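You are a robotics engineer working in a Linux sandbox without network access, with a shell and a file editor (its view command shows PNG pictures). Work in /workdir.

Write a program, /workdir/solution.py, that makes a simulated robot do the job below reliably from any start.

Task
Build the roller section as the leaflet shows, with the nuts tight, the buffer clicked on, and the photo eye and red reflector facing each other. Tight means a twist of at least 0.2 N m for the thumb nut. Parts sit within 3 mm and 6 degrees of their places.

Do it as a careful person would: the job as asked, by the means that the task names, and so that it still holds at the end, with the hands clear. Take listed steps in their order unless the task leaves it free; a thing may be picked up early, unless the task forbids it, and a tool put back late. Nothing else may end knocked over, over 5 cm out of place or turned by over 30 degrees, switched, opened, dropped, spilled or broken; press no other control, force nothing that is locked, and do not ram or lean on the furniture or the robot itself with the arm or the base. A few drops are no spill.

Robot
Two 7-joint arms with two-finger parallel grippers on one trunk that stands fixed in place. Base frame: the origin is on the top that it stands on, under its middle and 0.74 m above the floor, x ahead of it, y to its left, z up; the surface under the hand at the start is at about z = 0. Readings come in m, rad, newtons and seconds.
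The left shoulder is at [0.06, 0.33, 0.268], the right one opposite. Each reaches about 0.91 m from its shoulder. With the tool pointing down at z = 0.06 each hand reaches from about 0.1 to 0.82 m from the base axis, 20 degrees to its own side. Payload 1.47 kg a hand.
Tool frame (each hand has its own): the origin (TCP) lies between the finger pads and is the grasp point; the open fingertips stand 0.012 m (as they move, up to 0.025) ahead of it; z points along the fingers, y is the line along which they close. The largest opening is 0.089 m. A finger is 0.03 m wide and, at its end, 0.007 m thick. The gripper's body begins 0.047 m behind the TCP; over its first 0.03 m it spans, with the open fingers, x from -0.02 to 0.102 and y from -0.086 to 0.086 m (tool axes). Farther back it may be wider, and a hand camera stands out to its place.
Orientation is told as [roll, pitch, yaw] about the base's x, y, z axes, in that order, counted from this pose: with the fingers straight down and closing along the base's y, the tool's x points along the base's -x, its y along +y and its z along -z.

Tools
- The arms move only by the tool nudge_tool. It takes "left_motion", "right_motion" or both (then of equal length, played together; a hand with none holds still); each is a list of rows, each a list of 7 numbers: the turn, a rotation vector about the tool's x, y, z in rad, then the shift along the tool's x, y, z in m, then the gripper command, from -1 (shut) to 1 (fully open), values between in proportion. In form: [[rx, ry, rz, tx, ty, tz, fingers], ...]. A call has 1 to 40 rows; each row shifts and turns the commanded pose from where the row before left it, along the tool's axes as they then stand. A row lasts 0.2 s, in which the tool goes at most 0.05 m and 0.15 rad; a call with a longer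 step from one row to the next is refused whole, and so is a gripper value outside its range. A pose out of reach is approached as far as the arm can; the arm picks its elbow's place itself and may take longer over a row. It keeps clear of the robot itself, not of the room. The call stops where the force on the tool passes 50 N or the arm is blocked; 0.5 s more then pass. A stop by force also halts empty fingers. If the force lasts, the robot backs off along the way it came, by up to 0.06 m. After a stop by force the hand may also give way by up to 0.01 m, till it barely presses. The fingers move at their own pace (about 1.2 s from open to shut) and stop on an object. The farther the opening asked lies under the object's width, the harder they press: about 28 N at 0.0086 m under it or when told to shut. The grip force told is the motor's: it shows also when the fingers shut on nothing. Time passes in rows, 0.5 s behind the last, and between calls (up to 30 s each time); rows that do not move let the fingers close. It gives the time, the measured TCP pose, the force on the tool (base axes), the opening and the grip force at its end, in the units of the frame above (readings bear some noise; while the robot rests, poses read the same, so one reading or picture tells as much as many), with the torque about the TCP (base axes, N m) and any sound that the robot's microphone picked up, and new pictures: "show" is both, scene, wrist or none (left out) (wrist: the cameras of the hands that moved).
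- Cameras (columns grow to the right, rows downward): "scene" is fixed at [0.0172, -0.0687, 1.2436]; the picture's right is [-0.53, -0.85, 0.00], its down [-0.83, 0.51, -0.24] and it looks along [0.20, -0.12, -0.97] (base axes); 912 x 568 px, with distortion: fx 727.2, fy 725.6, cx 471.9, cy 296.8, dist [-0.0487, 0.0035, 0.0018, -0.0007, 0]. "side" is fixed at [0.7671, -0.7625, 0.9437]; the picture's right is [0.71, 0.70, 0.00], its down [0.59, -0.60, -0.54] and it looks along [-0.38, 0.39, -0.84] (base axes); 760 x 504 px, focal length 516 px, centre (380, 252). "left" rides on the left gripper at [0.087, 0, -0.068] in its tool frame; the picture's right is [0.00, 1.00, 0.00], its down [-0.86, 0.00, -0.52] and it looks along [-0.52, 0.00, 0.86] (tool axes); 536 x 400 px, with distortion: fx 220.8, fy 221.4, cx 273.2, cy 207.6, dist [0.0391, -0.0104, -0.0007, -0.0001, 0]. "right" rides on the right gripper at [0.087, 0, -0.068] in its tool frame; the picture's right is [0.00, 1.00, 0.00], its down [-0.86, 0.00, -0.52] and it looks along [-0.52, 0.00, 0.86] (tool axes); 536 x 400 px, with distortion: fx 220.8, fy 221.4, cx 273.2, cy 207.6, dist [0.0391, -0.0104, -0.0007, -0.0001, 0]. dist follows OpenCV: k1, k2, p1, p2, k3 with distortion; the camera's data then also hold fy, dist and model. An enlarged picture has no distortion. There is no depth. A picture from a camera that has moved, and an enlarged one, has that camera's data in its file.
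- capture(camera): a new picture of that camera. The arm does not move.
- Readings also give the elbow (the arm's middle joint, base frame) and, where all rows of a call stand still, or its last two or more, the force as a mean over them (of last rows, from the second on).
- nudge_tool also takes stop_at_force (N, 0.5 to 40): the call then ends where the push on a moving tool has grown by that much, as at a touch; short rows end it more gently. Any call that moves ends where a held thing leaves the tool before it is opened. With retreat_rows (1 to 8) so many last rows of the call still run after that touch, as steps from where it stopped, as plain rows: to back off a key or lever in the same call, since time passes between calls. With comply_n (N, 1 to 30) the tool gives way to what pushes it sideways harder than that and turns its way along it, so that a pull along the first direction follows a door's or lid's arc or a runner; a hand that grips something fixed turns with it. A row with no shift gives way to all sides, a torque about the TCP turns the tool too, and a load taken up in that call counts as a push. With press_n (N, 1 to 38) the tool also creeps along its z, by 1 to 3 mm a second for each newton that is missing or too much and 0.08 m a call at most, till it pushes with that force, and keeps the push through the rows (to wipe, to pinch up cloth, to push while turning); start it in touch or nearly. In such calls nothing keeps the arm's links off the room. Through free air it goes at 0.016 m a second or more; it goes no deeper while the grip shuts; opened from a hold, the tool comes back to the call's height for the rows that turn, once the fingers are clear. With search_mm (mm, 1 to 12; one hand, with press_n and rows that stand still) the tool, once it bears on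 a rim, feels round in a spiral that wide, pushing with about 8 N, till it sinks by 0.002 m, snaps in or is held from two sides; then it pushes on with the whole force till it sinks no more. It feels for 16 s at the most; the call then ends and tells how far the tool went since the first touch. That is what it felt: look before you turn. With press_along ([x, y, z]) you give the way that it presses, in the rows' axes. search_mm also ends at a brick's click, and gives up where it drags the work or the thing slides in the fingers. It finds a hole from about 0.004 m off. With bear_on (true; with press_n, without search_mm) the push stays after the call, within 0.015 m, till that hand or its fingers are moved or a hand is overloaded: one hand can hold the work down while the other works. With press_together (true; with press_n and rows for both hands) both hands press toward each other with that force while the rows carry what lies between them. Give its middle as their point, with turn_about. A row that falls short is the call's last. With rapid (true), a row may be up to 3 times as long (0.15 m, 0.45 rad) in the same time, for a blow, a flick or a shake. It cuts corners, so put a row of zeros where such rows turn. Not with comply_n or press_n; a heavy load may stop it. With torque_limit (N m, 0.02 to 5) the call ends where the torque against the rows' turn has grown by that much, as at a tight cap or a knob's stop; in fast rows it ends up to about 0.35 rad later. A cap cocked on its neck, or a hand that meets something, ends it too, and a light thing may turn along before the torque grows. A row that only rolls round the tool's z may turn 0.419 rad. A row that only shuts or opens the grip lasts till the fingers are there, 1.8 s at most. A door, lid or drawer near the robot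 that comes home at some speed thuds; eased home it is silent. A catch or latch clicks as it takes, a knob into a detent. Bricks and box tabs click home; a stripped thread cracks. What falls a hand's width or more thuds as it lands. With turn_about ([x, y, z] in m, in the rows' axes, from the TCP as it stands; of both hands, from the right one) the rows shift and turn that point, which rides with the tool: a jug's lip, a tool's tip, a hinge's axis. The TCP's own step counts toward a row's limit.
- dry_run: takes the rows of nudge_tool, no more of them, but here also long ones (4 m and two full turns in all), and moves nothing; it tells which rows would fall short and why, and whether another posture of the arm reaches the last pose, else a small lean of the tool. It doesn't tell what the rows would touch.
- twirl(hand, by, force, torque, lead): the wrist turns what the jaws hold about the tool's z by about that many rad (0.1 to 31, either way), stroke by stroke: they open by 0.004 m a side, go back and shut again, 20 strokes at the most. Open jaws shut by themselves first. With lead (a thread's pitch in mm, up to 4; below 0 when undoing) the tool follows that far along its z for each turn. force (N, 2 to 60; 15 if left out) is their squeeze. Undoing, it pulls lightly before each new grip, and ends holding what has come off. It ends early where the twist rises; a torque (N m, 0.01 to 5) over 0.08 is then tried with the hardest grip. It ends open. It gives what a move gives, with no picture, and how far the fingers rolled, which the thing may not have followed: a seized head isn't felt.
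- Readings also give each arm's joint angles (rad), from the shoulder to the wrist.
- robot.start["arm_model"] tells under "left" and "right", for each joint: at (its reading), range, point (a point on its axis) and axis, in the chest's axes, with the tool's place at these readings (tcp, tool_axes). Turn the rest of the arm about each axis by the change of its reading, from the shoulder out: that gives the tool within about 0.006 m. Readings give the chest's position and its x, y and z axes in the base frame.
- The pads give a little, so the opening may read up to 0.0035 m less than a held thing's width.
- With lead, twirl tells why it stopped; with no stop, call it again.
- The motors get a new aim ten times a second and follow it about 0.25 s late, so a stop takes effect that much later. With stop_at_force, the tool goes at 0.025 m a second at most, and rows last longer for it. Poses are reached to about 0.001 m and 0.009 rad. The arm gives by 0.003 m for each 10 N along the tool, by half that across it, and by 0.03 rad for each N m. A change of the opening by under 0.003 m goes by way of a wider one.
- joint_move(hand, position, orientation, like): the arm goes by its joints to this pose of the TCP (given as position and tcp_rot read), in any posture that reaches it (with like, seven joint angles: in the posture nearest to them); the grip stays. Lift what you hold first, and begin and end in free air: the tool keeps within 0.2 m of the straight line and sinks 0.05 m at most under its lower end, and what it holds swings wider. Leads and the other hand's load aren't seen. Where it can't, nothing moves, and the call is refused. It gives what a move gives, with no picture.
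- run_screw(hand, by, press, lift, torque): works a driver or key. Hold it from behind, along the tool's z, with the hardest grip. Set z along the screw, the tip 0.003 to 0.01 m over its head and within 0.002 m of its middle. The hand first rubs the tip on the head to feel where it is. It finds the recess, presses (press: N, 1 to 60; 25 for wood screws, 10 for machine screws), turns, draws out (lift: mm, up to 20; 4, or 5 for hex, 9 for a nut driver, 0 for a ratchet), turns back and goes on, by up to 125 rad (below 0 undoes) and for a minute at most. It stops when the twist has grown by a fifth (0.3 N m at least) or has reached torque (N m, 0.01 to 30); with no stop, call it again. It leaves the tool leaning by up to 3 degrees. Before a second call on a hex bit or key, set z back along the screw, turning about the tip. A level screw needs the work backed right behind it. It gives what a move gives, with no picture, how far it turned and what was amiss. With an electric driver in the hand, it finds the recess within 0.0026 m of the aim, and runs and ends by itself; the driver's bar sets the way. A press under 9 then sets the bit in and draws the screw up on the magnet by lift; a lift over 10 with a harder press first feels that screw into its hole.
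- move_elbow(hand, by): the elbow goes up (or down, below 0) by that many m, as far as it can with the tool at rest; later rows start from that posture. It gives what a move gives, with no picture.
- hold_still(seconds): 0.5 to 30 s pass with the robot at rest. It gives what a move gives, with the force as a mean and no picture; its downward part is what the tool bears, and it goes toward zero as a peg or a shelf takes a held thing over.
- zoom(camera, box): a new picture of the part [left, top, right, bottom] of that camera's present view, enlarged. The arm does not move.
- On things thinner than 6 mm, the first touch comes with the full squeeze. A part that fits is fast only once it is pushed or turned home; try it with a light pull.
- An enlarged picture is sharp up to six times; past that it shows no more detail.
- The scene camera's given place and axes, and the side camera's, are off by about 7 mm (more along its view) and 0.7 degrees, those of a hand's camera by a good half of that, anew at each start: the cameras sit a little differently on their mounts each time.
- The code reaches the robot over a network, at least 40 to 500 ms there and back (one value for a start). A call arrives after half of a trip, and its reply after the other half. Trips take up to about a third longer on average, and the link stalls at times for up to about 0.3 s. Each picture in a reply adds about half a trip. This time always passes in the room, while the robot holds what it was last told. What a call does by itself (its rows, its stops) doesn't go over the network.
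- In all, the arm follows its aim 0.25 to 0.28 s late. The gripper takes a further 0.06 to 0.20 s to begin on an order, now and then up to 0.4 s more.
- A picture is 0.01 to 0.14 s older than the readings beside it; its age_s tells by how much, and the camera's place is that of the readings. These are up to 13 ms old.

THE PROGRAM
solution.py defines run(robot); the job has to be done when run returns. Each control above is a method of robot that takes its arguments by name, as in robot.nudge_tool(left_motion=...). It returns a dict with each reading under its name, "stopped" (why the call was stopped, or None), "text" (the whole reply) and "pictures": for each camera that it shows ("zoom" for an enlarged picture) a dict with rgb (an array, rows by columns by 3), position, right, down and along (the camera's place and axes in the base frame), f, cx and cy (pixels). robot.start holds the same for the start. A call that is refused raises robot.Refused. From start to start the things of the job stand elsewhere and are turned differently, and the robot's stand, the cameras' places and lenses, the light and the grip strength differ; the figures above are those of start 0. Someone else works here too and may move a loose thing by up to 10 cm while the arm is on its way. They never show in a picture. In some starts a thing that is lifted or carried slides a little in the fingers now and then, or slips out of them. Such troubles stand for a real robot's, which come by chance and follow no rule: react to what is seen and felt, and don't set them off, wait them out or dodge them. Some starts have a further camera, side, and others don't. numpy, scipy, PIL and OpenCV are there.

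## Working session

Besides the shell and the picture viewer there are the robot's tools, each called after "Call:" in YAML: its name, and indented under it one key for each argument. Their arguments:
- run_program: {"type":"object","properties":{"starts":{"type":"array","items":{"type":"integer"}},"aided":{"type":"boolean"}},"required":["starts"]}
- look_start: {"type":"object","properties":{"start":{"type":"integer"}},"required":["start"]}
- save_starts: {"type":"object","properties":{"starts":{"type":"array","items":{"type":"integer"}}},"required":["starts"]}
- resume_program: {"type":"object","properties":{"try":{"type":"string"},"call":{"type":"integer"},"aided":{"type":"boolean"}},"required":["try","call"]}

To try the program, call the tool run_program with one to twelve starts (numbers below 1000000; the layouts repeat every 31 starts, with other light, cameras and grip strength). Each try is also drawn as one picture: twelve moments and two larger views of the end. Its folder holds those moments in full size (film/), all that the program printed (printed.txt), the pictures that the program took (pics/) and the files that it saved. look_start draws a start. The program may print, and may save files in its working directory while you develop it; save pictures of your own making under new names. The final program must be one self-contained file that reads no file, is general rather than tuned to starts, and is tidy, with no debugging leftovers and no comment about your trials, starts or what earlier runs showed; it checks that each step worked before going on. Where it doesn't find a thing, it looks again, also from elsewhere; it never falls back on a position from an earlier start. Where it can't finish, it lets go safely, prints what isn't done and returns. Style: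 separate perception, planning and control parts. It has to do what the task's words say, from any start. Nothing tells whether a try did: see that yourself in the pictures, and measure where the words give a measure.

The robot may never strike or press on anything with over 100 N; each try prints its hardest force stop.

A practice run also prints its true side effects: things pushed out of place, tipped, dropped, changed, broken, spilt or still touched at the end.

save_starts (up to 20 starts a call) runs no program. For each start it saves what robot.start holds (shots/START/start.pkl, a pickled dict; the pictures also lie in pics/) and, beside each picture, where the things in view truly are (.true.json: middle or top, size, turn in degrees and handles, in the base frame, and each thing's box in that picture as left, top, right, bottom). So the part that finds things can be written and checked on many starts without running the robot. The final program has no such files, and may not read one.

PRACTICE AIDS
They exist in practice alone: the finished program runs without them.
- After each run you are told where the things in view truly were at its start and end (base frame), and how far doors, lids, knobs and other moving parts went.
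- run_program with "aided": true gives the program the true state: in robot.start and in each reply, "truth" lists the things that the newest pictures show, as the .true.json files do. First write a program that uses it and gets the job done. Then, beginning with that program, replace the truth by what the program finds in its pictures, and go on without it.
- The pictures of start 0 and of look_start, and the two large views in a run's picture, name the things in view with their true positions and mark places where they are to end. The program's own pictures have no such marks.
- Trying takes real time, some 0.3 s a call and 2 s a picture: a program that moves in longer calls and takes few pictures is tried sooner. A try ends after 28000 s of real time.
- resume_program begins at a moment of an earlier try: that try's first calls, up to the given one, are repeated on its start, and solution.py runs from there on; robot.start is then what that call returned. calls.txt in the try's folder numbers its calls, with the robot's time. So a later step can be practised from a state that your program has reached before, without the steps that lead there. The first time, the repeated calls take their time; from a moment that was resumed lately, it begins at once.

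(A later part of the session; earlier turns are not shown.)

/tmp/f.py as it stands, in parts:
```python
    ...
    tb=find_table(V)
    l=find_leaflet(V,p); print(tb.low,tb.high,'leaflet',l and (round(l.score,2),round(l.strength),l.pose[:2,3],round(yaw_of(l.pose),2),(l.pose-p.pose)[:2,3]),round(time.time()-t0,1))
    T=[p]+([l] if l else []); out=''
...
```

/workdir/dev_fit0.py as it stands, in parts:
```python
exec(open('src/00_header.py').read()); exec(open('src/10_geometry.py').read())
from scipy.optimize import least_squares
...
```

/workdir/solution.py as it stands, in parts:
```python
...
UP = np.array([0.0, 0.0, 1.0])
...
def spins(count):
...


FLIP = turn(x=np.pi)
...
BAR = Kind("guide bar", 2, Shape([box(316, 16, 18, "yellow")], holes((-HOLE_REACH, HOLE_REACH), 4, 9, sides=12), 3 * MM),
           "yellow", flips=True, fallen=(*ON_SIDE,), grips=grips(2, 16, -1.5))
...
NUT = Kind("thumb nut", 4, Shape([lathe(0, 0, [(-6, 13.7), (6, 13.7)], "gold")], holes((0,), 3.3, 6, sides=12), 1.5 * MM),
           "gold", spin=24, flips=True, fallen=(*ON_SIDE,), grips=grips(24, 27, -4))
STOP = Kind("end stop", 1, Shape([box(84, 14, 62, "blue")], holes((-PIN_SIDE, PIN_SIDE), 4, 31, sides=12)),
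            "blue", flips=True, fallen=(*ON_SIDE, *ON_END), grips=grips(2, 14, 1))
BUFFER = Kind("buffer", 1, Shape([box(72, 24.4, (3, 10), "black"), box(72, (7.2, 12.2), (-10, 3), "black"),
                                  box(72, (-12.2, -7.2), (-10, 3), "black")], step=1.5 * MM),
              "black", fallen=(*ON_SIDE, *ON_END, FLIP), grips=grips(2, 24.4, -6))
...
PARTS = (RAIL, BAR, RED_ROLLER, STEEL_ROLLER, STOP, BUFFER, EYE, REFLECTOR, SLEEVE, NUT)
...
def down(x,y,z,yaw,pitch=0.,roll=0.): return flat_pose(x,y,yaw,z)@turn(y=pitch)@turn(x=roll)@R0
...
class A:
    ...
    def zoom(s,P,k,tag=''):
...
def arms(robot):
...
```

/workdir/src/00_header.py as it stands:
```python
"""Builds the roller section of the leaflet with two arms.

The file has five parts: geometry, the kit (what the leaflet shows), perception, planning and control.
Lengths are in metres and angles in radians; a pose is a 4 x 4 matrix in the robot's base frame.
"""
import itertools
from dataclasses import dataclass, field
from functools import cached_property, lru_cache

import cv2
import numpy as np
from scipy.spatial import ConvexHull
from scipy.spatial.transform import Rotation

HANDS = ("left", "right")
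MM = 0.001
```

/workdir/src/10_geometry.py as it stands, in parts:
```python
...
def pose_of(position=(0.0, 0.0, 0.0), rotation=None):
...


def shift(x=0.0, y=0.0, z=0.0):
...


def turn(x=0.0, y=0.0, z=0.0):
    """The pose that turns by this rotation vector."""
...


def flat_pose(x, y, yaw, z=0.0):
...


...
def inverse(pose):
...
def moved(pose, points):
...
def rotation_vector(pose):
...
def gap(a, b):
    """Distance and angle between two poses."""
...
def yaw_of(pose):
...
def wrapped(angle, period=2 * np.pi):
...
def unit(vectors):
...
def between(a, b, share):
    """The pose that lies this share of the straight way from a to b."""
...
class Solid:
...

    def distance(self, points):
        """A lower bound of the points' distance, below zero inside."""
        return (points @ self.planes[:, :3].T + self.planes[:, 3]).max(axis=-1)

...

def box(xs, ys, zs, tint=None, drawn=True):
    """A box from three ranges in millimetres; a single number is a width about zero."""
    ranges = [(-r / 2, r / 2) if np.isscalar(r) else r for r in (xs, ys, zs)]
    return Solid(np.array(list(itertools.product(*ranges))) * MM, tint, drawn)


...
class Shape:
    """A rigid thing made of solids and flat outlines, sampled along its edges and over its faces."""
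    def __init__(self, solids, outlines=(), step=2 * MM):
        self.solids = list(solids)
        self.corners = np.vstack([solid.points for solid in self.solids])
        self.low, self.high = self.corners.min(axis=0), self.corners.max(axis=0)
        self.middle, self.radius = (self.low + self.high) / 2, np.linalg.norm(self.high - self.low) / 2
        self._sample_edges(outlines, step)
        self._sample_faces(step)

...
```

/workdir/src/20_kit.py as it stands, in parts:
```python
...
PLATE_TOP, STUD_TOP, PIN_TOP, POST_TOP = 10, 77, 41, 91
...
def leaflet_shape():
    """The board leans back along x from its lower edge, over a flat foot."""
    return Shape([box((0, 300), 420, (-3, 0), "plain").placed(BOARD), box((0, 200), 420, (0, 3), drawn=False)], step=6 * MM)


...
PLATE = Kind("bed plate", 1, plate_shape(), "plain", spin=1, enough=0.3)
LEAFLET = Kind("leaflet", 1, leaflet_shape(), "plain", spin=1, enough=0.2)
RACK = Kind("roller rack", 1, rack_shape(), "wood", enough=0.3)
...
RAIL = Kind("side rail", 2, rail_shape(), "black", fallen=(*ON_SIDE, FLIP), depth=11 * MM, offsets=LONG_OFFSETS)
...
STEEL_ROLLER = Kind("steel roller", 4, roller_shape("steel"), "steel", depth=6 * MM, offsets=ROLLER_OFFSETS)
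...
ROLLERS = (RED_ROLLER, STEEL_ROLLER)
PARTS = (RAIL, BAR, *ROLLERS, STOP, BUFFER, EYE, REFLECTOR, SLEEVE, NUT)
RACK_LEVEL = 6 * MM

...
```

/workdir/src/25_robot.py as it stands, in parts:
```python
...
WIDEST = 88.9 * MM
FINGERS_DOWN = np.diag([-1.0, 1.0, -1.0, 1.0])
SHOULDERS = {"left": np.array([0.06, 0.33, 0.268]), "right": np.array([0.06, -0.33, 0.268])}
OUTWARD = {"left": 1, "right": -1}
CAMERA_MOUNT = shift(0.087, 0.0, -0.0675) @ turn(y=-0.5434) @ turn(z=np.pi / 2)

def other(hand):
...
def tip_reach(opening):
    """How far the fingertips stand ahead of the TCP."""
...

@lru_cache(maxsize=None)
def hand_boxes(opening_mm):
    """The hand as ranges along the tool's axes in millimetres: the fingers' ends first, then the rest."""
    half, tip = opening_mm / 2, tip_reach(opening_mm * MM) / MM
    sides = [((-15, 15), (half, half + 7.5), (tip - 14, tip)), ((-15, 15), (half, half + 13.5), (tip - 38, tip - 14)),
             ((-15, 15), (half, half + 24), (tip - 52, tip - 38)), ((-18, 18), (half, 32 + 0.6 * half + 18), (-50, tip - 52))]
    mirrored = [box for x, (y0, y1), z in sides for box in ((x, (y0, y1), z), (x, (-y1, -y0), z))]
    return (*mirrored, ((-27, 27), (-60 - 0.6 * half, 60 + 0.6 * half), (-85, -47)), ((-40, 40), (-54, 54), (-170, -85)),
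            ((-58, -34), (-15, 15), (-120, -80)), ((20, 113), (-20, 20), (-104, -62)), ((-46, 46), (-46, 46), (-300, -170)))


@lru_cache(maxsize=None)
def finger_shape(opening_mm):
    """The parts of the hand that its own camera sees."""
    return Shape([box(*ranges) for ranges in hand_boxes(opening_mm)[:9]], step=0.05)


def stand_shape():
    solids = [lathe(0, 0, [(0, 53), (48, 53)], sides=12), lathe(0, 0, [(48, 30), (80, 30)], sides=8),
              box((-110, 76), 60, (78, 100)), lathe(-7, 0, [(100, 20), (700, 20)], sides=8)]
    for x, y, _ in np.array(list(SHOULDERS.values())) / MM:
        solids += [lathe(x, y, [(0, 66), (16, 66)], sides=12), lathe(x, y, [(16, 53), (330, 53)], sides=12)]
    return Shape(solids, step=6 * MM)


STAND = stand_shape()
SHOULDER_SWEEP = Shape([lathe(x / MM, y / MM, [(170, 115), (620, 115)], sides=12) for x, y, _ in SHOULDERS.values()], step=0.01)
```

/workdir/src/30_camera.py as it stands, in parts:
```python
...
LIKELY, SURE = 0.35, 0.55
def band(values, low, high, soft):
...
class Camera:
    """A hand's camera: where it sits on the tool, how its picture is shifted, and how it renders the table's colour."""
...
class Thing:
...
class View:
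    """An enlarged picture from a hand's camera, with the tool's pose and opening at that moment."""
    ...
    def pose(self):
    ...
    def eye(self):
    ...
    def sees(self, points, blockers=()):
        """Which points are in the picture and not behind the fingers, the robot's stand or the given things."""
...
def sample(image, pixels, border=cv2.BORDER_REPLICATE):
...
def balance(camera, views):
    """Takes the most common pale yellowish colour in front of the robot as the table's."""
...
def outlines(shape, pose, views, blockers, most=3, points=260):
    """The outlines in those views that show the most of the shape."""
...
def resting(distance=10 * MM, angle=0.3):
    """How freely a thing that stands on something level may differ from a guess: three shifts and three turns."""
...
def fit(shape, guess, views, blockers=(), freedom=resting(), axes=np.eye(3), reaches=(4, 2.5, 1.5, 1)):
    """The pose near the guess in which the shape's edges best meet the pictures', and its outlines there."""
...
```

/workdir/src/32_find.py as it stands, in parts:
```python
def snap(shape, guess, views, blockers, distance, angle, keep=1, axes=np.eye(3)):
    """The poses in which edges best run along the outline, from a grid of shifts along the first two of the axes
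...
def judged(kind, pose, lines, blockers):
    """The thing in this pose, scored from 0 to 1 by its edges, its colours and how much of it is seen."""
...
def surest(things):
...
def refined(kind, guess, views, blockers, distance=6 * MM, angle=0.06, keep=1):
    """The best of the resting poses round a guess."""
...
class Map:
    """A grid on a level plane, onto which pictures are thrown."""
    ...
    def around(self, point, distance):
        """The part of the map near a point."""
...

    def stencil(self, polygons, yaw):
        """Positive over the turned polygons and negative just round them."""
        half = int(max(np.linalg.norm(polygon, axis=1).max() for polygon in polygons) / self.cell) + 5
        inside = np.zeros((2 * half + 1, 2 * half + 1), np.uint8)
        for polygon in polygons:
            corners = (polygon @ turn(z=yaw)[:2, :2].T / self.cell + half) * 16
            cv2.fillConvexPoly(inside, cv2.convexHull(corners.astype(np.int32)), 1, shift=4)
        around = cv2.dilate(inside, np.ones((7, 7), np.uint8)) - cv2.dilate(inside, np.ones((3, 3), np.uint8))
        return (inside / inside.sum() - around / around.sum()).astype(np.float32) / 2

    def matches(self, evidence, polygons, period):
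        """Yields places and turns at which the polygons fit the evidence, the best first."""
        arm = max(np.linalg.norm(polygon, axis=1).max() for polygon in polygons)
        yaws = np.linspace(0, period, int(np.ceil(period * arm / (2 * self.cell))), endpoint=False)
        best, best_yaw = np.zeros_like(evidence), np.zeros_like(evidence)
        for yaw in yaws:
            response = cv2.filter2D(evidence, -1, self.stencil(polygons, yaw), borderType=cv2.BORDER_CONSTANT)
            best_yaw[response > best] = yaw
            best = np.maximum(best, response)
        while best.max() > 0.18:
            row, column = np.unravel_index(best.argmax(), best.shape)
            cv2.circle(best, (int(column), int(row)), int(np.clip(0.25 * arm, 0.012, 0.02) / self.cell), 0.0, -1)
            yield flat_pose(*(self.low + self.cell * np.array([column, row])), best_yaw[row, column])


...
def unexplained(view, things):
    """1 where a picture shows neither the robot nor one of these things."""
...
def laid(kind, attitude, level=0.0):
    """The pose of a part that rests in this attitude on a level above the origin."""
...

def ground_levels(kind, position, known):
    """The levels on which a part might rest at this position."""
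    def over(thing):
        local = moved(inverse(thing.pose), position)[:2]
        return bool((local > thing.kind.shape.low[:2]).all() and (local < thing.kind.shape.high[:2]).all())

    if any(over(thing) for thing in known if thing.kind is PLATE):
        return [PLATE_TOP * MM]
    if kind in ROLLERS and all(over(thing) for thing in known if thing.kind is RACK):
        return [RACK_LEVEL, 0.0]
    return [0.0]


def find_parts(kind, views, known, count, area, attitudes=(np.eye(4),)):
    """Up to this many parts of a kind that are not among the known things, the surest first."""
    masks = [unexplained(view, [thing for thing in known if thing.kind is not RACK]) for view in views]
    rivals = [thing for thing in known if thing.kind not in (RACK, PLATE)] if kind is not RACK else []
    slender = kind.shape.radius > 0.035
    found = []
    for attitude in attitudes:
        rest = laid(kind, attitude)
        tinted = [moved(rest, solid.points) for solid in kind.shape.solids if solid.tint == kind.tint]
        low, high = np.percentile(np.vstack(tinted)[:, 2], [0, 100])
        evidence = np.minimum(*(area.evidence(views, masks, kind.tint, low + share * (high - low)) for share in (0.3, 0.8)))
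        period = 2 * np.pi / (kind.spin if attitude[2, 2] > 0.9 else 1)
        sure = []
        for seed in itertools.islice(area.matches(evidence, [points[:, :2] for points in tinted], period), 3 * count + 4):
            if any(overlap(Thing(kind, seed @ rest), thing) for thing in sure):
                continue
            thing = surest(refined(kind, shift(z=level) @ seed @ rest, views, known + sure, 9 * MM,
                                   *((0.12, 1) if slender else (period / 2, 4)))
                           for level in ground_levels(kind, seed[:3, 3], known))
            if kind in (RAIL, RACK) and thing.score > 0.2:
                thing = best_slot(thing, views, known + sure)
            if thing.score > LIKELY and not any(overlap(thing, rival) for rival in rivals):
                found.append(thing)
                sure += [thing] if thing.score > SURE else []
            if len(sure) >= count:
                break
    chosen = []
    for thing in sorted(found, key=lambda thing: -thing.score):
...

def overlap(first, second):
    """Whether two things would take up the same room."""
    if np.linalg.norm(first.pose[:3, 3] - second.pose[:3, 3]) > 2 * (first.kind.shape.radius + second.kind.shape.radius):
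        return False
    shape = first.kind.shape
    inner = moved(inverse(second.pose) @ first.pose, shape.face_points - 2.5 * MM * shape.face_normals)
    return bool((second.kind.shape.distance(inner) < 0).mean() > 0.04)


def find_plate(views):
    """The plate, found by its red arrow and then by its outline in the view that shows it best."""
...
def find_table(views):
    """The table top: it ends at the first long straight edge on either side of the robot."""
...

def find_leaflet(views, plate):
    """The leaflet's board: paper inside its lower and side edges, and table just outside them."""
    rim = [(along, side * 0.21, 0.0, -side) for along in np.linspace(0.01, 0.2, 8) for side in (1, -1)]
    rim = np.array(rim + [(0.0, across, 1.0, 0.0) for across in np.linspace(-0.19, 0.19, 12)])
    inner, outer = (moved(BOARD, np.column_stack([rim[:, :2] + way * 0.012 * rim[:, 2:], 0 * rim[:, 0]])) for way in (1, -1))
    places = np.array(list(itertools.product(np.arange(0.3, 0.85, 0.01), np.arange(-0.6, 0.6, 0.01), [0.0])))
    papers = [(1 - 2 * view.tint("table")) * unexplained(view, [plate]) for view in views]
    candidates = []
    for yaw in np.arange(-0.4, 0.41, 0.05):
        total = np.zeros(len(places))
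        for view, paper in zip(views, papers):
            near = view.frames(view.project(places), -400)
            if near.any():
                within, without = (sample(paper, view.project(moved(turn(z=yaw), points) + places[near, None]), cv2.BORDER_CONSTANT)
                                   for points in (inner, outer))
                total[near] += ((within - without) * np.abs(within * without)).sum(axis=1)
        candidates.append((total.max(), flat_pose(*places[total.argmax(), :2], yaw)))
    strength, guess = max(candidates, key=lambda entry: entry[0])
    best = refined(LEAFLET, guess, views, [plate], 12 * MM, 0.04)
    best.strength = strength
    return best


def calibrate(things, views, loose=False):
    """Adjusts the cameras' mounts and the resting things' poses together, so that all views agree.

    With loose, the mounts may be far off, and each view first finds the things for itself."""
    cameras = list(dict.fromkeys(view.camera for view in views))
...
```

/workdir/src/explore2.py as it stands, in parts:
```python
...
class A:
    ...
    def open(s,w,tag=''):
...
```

View /workdir/pics/s7.png

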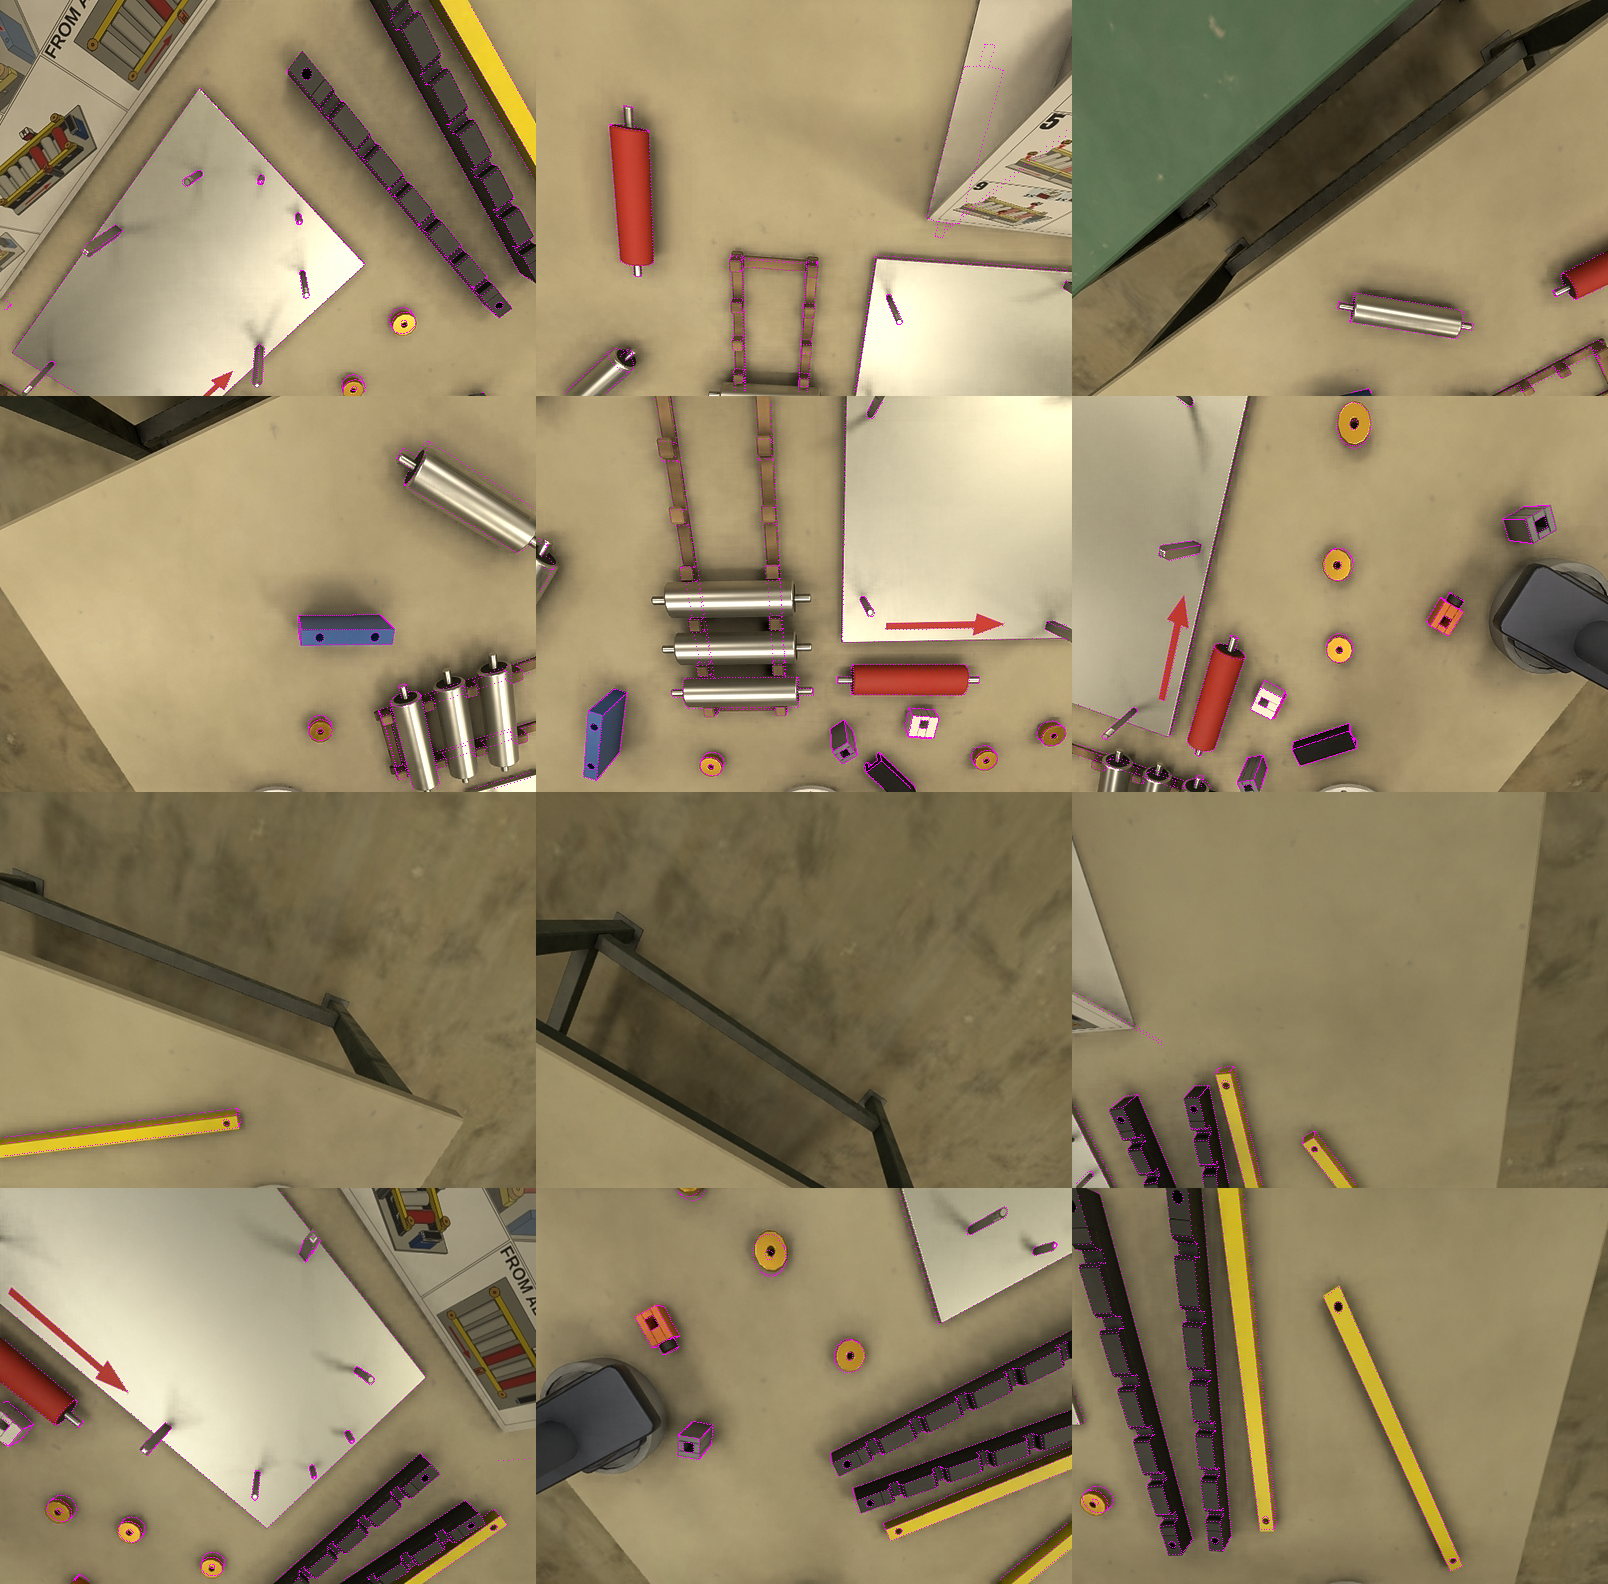

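```bash
cd /workdir && ./py - <<'E'
def sub(path,a,b,n=1):
    s=open(path).read(); assert a in s,(path,a); open(path,'w').write(s.replace(a,b) if n==0 else s.replace(a,b,n))
sub('src/20_kit.py','box((0, 200), 420, (0, 3), drawn=False)]','box((0, 200), 420, (0, 3))]')
sub('src/20_kit.py','RACK_LEVEL = 6 * MM','RACK_LEVEL, SLOT_PITCH = 6 * MM, 46.2 * MM')
s=open('src/32_find.py').read()
a=s.index('def find_leaflet('); b=s.index('def calibrate')
s=s[:a]+'''def find_leaflet(views, plate, table):
    """The leaflet, found by the patch of the table that its foot covers. It faces the robot."""
    area = Map((0.25, table.low[1]), (1.0, table.high[1]), 6 * MM)
    covered = -area.evidence(views, [unexplained(view, [plate]) for view in views], "table", 0.0)
    foot = LEAFLET.shape.solids[1].points[:, :2]
    for seed in area.matches(covered, [foot - foot.mean(axis=0)], np.pi):
        guess = flat_pose(*seed[:2, 3], wrapped(yaw_of(seed), np.pi)) @ shift(*-foot.mean(axis=0))
        if abs(yaw_of(guess)) < 0.8 and not overlap(plate, Thing(LEAFLET, guess)):
            return surest([Thing(LEAFLET, guess, LIKELY), refined(LEAFLET, guess, views, [plate], 14 * MM, 0.05)])
    return None


'''+s[b:]
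a=s.index('def ground_levels('); b=s.index('def overlap')
s=s[:a]+'''def ground_levels(kind, position, known):
    """The levels on which a part might rest at this position."""
    levels = [0.0, RACK_LEVEL] if kind in ROLLERS and not any(thing.kind is RACK for thing in known) else [0.0]
    for thing in known:
        local, shape = moved(inverse(thing.pose), position)[:2], thing.kind.shape
        if (local > shape.low[:2]).all() and (local < shape.high[:2]).all():
            if thing.kind is PLATE:
                levels = [PLATE_TOP * MM]
            elif thing.kind is RACK and kind in ROLLERS:
                levels = [RACK_LEVEL]
    return levels


def grounded(kind, seed, attitude, views, known, distance, angle, keep=1):
    """The best pose near a spot of the map for a part that rests there in this attitude."""
    thing = surest(refined(kind, seed @ laid(kind, attitude, level), views, known, distance, angle, keep)
                   for level in ground_levels(kind, seed[:3, 3], known))
    return best_slot(thing, views, known) if kind in (RAIL, RACK) and thing.score > 0.15 else thing


def best_slot(thing, views, blockers):
    """A slotted thing looks much the same one slot further on, so its neighbouring poses are tried as well."""
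    shifted = [thing.pose @ shift(way * SLOT_PITCH) for way in (1, -1)]
    best = surest([thing] + [judged(thing.kind, *fit(thing.kind.shape, pose, views, blockers), blockers) for pose in shifted])
    return thing if best is thing else best_slot(best, views, blockers)


def spot_under(pose):
    return flat_pose(*pose[:2, 3], yaw_of(pose))


def find_parts(kind, views, known, count, area, attitudes=(np.eye(4),)):
    """Up to this many parts of a kind that are not among the known things, the surest first."""
    masks = [unexplained(view, [thing for thing in known if thing.kind is not RACK]) for view in views]
    rivals = [thing for thing in known if thing.kind not in (RACK, PLATE)] if kind is not RACK else []
    found = []
    for attitude in attitudes:
        tinted = [moved(laid(kind, attitude), solid.points) for solid in kind.shape.solids if solid.tint == kind.tint]
        low, high = np.percentile(np.vstack(tinted)[:, 2], [0, 100])
        tint = "shiny" if kind is STEEL_ROLLER else kind.tint
        evidence = np.minimum(*(area.evidence(views, masks, tint, low + share * (high - low)) for share in (0.4, 0.8)))
        period = 2 * np.pi / (kind.spin if attitude[2, 2] > 0.9 else 1)
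        turning = (0.12, 1) if kind.shape.radius > 0.035 else (0.0, 1) if period < 1 else (period / 2, 3)
        seeds = list(itertools.islice(area.matches(evidence, [points[:, :2] for points in tinted], period), 3 * count + 3))
        sure = []
        while seeds and len(sure) < count:
            seed = seeds.pop(0)
            if any(overlap(Thing(kind, seed @ laid(kind, attitude)), thing) for thing in sure):
                continue
            thing = grounded(kind, seed, attitude, views, known + sure, 10 * MM, *turning)
            if thing.score > LIKELY and not any(overlap(thing, rival) for rival in rivals + sure):
                if kind in ROLLERS and not any(overlap(thing, earlier) for earlier in found):
                    seeds += [spot_under(thing.pose) @ shift(y=way * SLOT_PITCH) for way in (1, -1)]
                found.append(thing)
                sure += [thing] if thing.score > SURE else []
    chosen = []
    for thing in sorted(found, key=lambda thing: -thing.score):
        if not any(overlap(thing, better) for better in chosen):
            chosen.append(thing)
    return chosen[:count]


'''+s[b:]
open('src/32_find.py','w').write(s)
sub('src/30_camera.py','''    "grey":''','''    "shiny": lambda hue, sat, val: band(sat, -1, 0.19, 0.04) * band(val, 0.5, 9, 0.2),
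    "grey":''')
sub('/tmp/f.py','find_leaflet(V,p)','find_leaflet(V,p,tb)');sub('/tmp/f.py','round(l.strength),','')
E
(./py /tmp/f.py 0 1 2 3 > /tmp/o1 2>&1 &  ./py -m cProfile -o /tmp/prof /tmp/f.py 4 6 7 12 > /tmp/o2 2>&1; wait); cat /tmp/o1 /tmp/o2; ./py -c "
import pstats;pstats.Stats('/tmp/prof').sort_stats('tottime').print_stats(16)" | tail -22 | cut -c1-150
```

```text
0 plate 0.73 11.5/0 8.5 1.2/0 9.2 [-0.1  -0.85] [0.85 0.45] leaflet (0.76, array([ 0.59, -0.17]), -0.04, array([0.15, 0.06])) 10.2
    | rail(3) 0.83:1.0/0 0.80:0.8/0 | bar(2) 0.83:1.4/0 0.73:1.7/0 | roller(5) 0.71:1.4/0 0.54:3.2/1 | roller(8) 0.69:2.2/0 0.68:6.2/0 0.60:6.7/0 0.51:493.6/87 | rack(8) 0.54: | stop(1) 0.62:4.1/0 | buffer(1) 0.77: | eye(2) 0.71:0.5/1 | reflector(2) 0.76:0.8/0 | sleeve(1) 0.86:1.3/0 0.83:1.3/1 | nut(2) 0.70: 0.56: 0.56: 0.55: 45.5
1 plate 0.71 2.2/1 6.9 0.9/1 7.9 [-0.1  -0.65] [0.85 0.65] leaflet (0.86, array([ 0.57, -0.  ]), -0.0, array([0.14, 0.  ])) 8.7
    | rail(2) 0.76:1.5/0 0.72:1.3/0 | bar(2) 0.79:1.3/0 0.73:0.7/0 | roller(2) 0.76:6.1/0 0.64:1.0/0 | roller(8) 0.63:2.1/0 0.61:7.2/0 0.59:1.6/0 0.36:4.7/1 | rack(2) 0.55: | stop(1) 0.79:1.3/1 | buffer(1) 0.77: | eye(2) 0.82:1.2/0 | reflector(2) 0.66:0.8/1 | sleeve(1) 0.83:1.0/1 0.80:1.1/1 | nut(2) 0.71: 0.67: 0.58: 0.52: 33.5
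2 plate 0.76 1.4/0 8.2 1.3/0 9.0 [-0.1  -0.45] [0.85 0.85] leaflet (0.76, array([0.58, 0.16]), -0.02, array([ 0.15, -0.04])) 10.1
    | rail(3) 0.70:1.3/0 0.67:1.4/0 | bar(2) 0.69:1.3/0 0.69:1.5/0 | roller(2) 0.76:1.7/0 0.59:0.8/0 | roller(3) 0.65:1.4/0 0.63:1.2/0 0.62:1.2/0 0.61:0.2/0 | rack(6) 0.54: | stop(1) 0.87:0.8/1 | buffer(1) 0.70: | eye(2) 0.83:0.2/1 | reflector(2) 0.71:0.9/1 | sleeve(1) 0.86:1.2/1 0.80:0.3/1 | nut(2) 0.70: 0.57: 0.56: 0.52: 34.0
3 plate 0.64 2.3/0 6.8 0.6/1 7.6 [-0.1  -0.55] [0.85 0.75] leaflet (0.67, array([0.59, 0.1 ]), 0.01, array([0.13, 0.02])) 8.5
    | rail(2) 0.77:0.9/0 0.74:0.8/0 | bar(2) 0.83:0.3/0 0.66:0.6/0 | roller(2) 0.69:7.1/0 0.61:7.4/0 | roller(8) 0.70:0.9/0 0.63:6.2/0 0.58:0.7/0 0.50:5.7/0 | rack(3) 0.61: | stop(1) 0.86:0.5/0 | buffer(1) 0.80: | eye(2) 0.82:0.4/0 | reflector(2) 0.58:0.4/1 | sleeve(1) 0.83:0.6/1 0.69:0.7/1 | nut(2) 0.83: 0.79: 0.71: 0.46: 34.5
4 plate 0.85 1.8/1 7.8 0.7/0 9.0 [-0.1  -0.65] [0.85 0.65] leaflet (0.79, array([0.59, 0.01]), 0.02, array([ 0.14, -0.01])) 10.1
    | rail(3) 0.78:0.6/0 0.74:0.8/0 | bar(2) 0.86:1.4/0 0.80:1.2/0 | roller(2) 0.67:1.0/0 0.59:1.6/1 | roller(3) 0.66:6.1/0 0.65:0.4/0 0.64:1.5/0 0.62:6.1/0 | rack(4) 0.52: | stop(1) 0.86:1.0/1 | buffer(1) 0.76: | eye(3) 0.76:0.9/1 | reflector(2) 0.63:0.5/0 | sleeve(2) 0.85:1.1/0 0.83:0.3/1 | nut(3) 0.78: 0.68: 0.57: 0.51: 36.1
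6 plate 0.85 3.9/1 9.4 1.0/0 10.3 [-0.1  -0.55] [0.85 0.75] leaflet (0.82, array([0.59, 0.1 ]), 0.0, array([ 0.14, -0.01])) 11.3
    | rail(3) 0.70:2.5/0 0.70:1.4/0 | bar(2) 0.80:1.9/0 0.68:1.9/0 | roller(2) 0.58:1.0/0 0.58:1.5/0 | roller(10) 0.58:1.2/0 0.58:0.9/0 0.54:6.1/1 0.53:1.2/0 | rack(7) 0.43: | stop(1) 0.85:1.1/0 | buffer(1) 0.78: | eye(1) 0.77:0.8/1 | reflector(2) 0.63:0.9/1 | sleeve(1) 0.77:1.5/1 0.63:1.9/2 | nut(3) 0.58: 0.54: 0.51: 0.49: 43.6
7 plate 0.9 5.1/0 7.4 1.1/0 8.2 [-0.1  -0.55] [0.85 0.75] leaflet (0.86, array([0.57, 0.05]), -0.01, array([ 0.15, -0.07])) 9.4
    | rail(3) 0.75:1.2/0 0.73:1.8/0 | bar(2) 0.88:1.8/0 0.84:2.2/0 | roller(2) 0.78:1.0/1 0.71:1.3/0 | roller(6) 0.69:1.6/1 0.59:7.3/0 0.55:0.5/0 0.52:6.3/0 | rack(3) 0.60: | stop(1) 0.83:1.0/0 | buffer(1) 0.79: | eye(2) 0.69:1.3/2 | reflector(9) 0.53:0.5/1 | sleeve(1) 0.89:0.7/0 0.76:1.4/1 | nut(1) 0.62: 0.62: 0.57: 0.56: 39.6
12 plate 0.83 6.5/0 7.5 0.4/0 8.3 [-0.1  -0.85] [0.85 0.45] leaflet (0.7, array([ 0.58, -0.2 ]), -0.04, array([0.16, 0.03])) 9.3
    | rail(3) 0.80:1.0/0 0.75:1.4/0 | bar(2) 0.83:0.2/0 0.77:0.7/0 | roller(6) 0.63:1.7/1 0.55:0.6/0 | roller(12) 0.59:2.1/0 0.59:7.0/0 0.53:6.5/1 0.47:0.5/0 | rack(8) 0.51: | stop(1) 0.74:2.4/0 | buffer(1) 0.79: | eye(2) 0.71:0.4/2 | reflector(2) 0.70:0.4/1 | sleeve(1) 0.87:0.8/0 0.80:0.5/0 | nut(3) 0.58: 0.57: 0.53: 0.48: 51.1
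   Ordered by: internal time
   List reduced from 2560 to 16 due to restriction <16>

   ncalls  tottime  percall  cumtime  percall filename:lineno(function)
     2296   50.608    0.022   50.608    0.022 {filter2D}
   124659   17.145    0.000   23.724    0.000 /workdir/src/10_geometry.py:97(hides)
   767773   12.896    0.000   12.896    0.000 {method 'reduce' of 'numpy.ufunc' objects}
    90379   11.985    0.000   22.608    0.000 /workdir/src/30_camera.py:63(project)
   353354   11.417    0.000   11.565    0.000 /workdir/src/10_geometry.py:36(moved)
      175    9.614    0.055    9.614    0.055 {method 'encode' of 'ImagingEncoder' objects}
    68829    7.595    0.000   38.678    0.001 /workdir/src/10_geometry.py:173(hides)
     2304    7.329    0.003    7.329    0.003 {warpPerspective}
      308    6.927    0.022   41.498    0.135 /workdir/src/32_find.py:1(snap)
    19893    4.560    0.000    4.560    0.000 {remap}
   213898    3.526    0.000    7.454    0.000 /workdir/src/10_geometry.py:32(inverse)
     5354    2.291    0.000   38.880    0.007 /workdir/src/30_camera.py:73(sees)
      448    2.093    0.005   55.413    0.124 /workdir/src/32_find.py:97(matches)
     4383    2.057    0.000    8.769    0.002 /workdir/src/30_camera.py:156(match)
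```

```bash
cd /workdir && ./py - <<'E'
def sub(path,a,b,n=1):
    s=open(path).read(); assert a in s,(path,a); open(path,'w').write(s.replace(a,b) if n==0 else s.replace(a,b,n))
s=open('src/10_geometry.py').read()
a=s.index('    def distance(self, points):\n        """A lower'); b=s.index('def box(')
s=s[:a].rstrip()+'\n\n\n'+s[b:]
a=s.index('    def distance(self, points):\n        return np.min')
s=s[:a]+'''    def _heights(self, points):
        return points @ self.planes[:, :3].T + self.planes[:, 3]

    def distance(self, points):
        """A lower bound of the points' distance, below zero inside."""
        return np.maximum.reduceat(self._heights(points), self.first_planes, axis=1).min(axis=1)

    def hides(self, points, eye, margin):
        """Which points lie behind this shape, grown by the margin, as seen from the eye."""
        sight = points - eye
        along = np.clip((sight @ (self.middle - eye)) / (sight * sight).sum(axis=1), 0.0, 1.0)
        near = np.linalg.norm(eye + along[:, None] * sight - self.middle, axis=1) < self.radius + abs(margin)
        hidden = np.zeros(len(points), bool)
        if near.any():
            at_point = self._heights(points[near]) - margin
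            rate = self._heights(eye) - margin - at_point
            crossing = -at_point / np.where(np.abs(rate) < 1e-12, 1e-12, rate)
            enter = np.maximum.reduceat(np.where(rate < 0, crossing, 0.0), self.first_planes, axis=1)
            leave = np.minimum.reduceat(np.where(rate >= 0, crossing, 1.0), self.first_planes, axis=1)
            hidden[near] = (np.maximum(enter, 0.0) < np.minimum(leave, 1.0)).any(axis=1)
        return hidden
'''
s=s.replace('''        self.corners = np.vstack([solid.points for solid in self.solids])
''','''        self.planes = np.vstack([solid.planes for solid in self.solids])
        self.first_planes = np.cumsum([0] + [len(solid.planes) for solid in self.solids[:-1]])
        self.corners = np.vstack([solid.points for solid in self.solids])
''')
open('src/10_geometry.py','w').write(s)
sub('src/32_find.py','(2 * self.cell))), endpoint','(3 * self.cell))), endpoint')
sub('src/00_header.py','from functools import cached_property, lru_cache','from functools import cached_property, lru_cache')
E
cat > src/34_scene.py <<'E'


class Scene:
    """What is known to stand on the table. Parts that are built in are kept by their places on the plate."""

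    def __init__(self, plate, views):
        self.plate, self.built, self.loose = plate, [], []
        self.table = find_table(views)
        self.leaflet = find_leaflet(views, plate, self.table)

    @property
    def assembly(self):
        return [self.plate] + [Thing(step.kind, self.plate.pose @ step.place) for step in self.built]

    @property
    def things(self):
        return self.assembly + ([self.leaflet] if self.leaflet else []) + self.loose

    def without(self, thing):
        return [each for each in self.things if each is not thing]

    def lacking(self, kind):
        return kind.count - sum(thing.kind is kind for thing in self.things)

    def add_parts(self, views, kinds, area=None, fallen=False):
        """Looks in these views for the parts of these kinds that are not yet known."""
        for kind in kinds:
            if self.lacking(kind) > 0:
                attitudes = (np.eye(4), *(kind.fallen if fallen else ()))
                self.loose += find_parts(kind, views, self.things, self.lacking(kind), area or self.table, attitudes)

    def take_stock(self, views):
        """Finds all loose things. The rollers hide the rack, and the rack tells how high they lie, so they come twice."""
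        self.add_parts(views, (RAIL, BAR, *ROLLERS, RACK))
        rollers = [thing for thing in self.loose if thing.kind in ROLLERS]
        for roller in rollers:
            again = grounded(roller.kind, spot_under(roller.pose), np.eye(4), views, self.without(roller), 8 * MM, 0.03)
            roller.pose, roller.score = again.pose, again.score
        self.loose = [thing for thing in self.loose if thing not in rollers or thing.score > SURE]
        self.add_parts(views, PARTS)

    def refresh(self, view, also=()):
        """Brings the loose things in this view up to date, and returns those that have gone from their places."""
        gone = []
        for thing in list(self.loose):
            others = self.without(thing) + list(also)
            lines = outlines(thing.kind.shape, thing.pose, [view], others)
            if not lines or lines[0].share < 0.6:
                continue
            now = judged(thing.kind, *fit(thing.kind.shape, thing.pose, [view], others, resting(4 * MM, 0.1)), others)
            if now.score < SURE:
                now = surest([now, refined(thing.kind, thing.pose, [view], others, 12 * MM, 0.15)])
            if now.score > 0.45:
                thing.pose, thing.score = now.pose, now.score
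            elif now.score < LIKELY and thing.kind is not RACK:
                self.loose.remove(thing)
                gone.append(thing)
        return gone

    def refresh_plate(self, view, also=()):
        """Follows small shifts of the plate. Tells whether it was recognised."""
        others = self.without(self.plate) + list(also)
        before = self.plate.pose
        now = judged(PLATE, *fit(PLATE.shape, before, [view], others, resting(2 * MM, 0.01)), others)
        if now.score < SURE:
            now = surest([now, refined(PLATE, before, [view], others, 20 * MM, 0.1)])
        if now.score > LIKELY:
            self.plate.pose = between(before, now.pose, 0.5 if gap(before, now.pose)[0] < 1.5 * MM else 1.0)
        return now.score > LIKELY


def find_in_hand(kind, guess, view):
    """A gripped part near a guess: it may have slid along the pads and turned between them."""
    axes = view.tool[:3, [2, 0, 1]]
    freedom = np.array([4 * MM, 4 * MM, 1.5 * MM, 0.02, 0.02, 0.1])
    best = judged(kind, *fit(kind.shape, guess, [view], (), freedom, axes, (2.5, 1.5, 1, 1)), ())
    for pose in snap(kind.shape, guess, [view], (), 14 * MM, 0.45, 2, axes):
        slid = judged(kind, *fit(kind.shape, pose, [view], (), freedom, axes, (1.5, 1, 1)), ())
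        best = slid if slid.score > 1.1 * best.score else best
    return best
E
cat > src/40_plan.py <<'E'


# ======================================================================================================================
# Planning: reach, clearance, routes, and which hand takes which part where
# ======================================================================================================================

TRAVEL_HEIGHT, LONG_PART_HEIGHT, SURVEY_HEIGHT, LOWEST_HOVER = 0.17, 0.25, 0.36, 0.145
ROW_SHIFT, ROW_TURN = 0.045, 0.14
MOST_ROLL = 2.6
AMPLE = 0.03


def to_polar(hand, tool):
    """The tool's reach, bearing and height about the shoulder, the wrist's roll, and the tool's lean (two numbers)."""
    offset = tool[:2, 3] - SHOULDERS[hand][:2]
    bearing = np.arctan2(offset[1], offset[0])
    local = turn(z=-bearing) @ tool @ FINGERS_DOWN
    lean = unit(np.cross(UP, local[:3, 2])) * np.arccos(np.clip(local[2, 2], -1.0, 1.0))
    return np.array([np.linalg.norm(offset), bearing, tool[2, 3], wrapped(yaw_of(turn(*-lean) @ local) - np.pi), *lean[:2]])


def from_polar(hand, polar):
    reach, bearing, height, roll, *lean = polar
    return flat_pose(*SHOULDERS[hand][:2], bearing, height) @ shift(reach) @ turn(*lean) @ turn(z=roll + np.pi) @ FINGERS_DOWN


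def stretch(hand, tool):
    """How far the wrist is from the shoulder."""
    wrist = tool[:3, 3] - WRIST_BEHIND * tool[:3, 2] - SHOULDERS[hand]
    along = wrist @ tool[:3, 2]
    return float(np.hypot(along, np.linalg.norm(wrist - along * tool[:3, 2]) - WRIST_ASIDE))


def in_reach(hand, tool):
    return 0.15 < stretch(hand, tool) < 0.615


def strain(hand, tool):
    """A cost for poses near the limits of the arm, infinite beyond them."""
    _, bearing, _, roll, *_ = to_polar(hand, tool)
    if not in_reach(hand, tool) or abs(roll) > MOST_ROLL or abs(bearing) > 2.0:
        return np.inf
    length = stretch(hand, tool)
    return 0.1 * abs(roll) + 2 * max(0.0, abs(roll) - 2.1) + 15 * max(0.0, length - 0.55, 0.2 - length)


def hover_over(hand, tool, kind):
    """Where the hand waits and looks before it goes to this pose, or None if it can't get high enough."""
    hover = tool @ shift(z=-0.1)
    for height in np.arange(LONG_PART_HEIGHT if kind in (RAIL, BAR) else TRAVEL_HEIGHT, LOWEST_HOVER, -0.02):
        hover[2, 3] = height
        if in_reach(hand, hover):
            return hover
    return None


class Room:
    """The things in the way, as points."""

    def __init__(self, things, shapes=(STAND,)):
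        self.points = np.vstack([shape.skin for shape in shapes] + [moved(thing.pose, thing.kind.shape.skin) for thing in things])

    def clearances(self, pose, boxes):
        """How far each of the boxes (lower and upper corners in this pose's axes) is from things and from the table."""
        middles, halves = boxes.mean(axis=1), (boxes[:, 1] - boxes[:, 0]) / 2
        heights = moved(pose, middles)[:, 2] - halves @ np.abs(pose[2, :3])
        local = moved(inverse(pose), self.points[self.points[:, 2] > heights.min() - AMPLE])
        local = local[((local > boxes[:, 0].min(axis=0) - AMPLE) & (local < boxes[:, 1].max(axis=0) + AMPLE)).all(axis=1)]
        outside = np.maximum(np.abs(local[:, None] - middles) - halves, 0.0)
        return np.sqrt((outside * outside).sum(axis=2).min(axis=0, initial=AMPLE ** 2)), heights

    def round_hand(self, tool, opening):
        """The clearance of the fingers, and that of the rest of the hand."""
        distances, heights = self.clearances(tool, hand_boxes(round(opening / MM)))
        fingers = distances[:FINGER_BOXES].min() if heights[:FINGER_BOXES].min() > 0.9 * MM else 0.0
        return fingers, min(distances[FINGER_BOXES:].min(), heights[FINGER_BOXES:].min())

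    def round_part(self, kind, pose):
        return self.clearances(pose, np.array([[kind.shape.low, kind.shape.high]]))[0][0]


SHOULDER_ROOM = Room([], [SHOULDER_SWEEP])


def route(room, hand, start, end, opening, load=None):
    """Tool poses between two polar ones along which the hand and its load keep clear, or None."""
    def clearance(tool):
        if not in_reach(hand, tool):
            return 0.0
        spaces = [*room.round_hand(tool, opening)]
        if load:
            spaces += [each.round_part(load.kind, tool @ inverse(load.hold)) for each in (room, SHOULDER_ROOM)]
        return min(spaces)

    wanted = max(3 * MM, min([16 * MM] + [clearance(from_polar(hand, polar)) - 2 * MM for polar in (start, end)]))
    middle = (start + end) / 2
    for height, reach, rolls in itertools.product((0.0, 0.23, 0.3, SURVEY_HEIGHT), (None, 0.45, 0.33), range(3)):
        first, last = start.copy(), end.copy()
        for corner in (first, last):
            corner[0], corner[2] = reach or corner[0], max(corner[2], height)
        middle = (first + last) / 2
        middle[3] = (middle[3], start[3], end[3])[rolls]
        poses = polar_path(hand, [start, first, middle, last, end])
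        if all(clearance(tool) >= wanted for tool in poses[:-1]):
            return poses
    return None


def polar_path(hand, corners):
    """Tool poses a row apart along straight lines in polar coordinates."""
    poses = []
    for a, b in zip(corners, corners[1:]):
        change = b - a
        rows = max(np.linalg.norm([change[0], change[1] * max(a[0], b[0]), change[2]]) / ROW_SHIFT,
                   np.linalg.norm([change[1] + change[3], *change[4:]]) / ROW_TURN)
        count = int(np.ceil(rows * 1.02 - 1e-6))
        poses += [from_polar(hand, a + change * (k + 1) / count) for k in range(count)]
    return poses or [from_polar(hand, corners[-1])]


def upright(kind, pose):
    return pose[2, 2] > 0.9 or (kind.flips and pose[2, 2] < -0.9)


def extent(kind, pose, direction):
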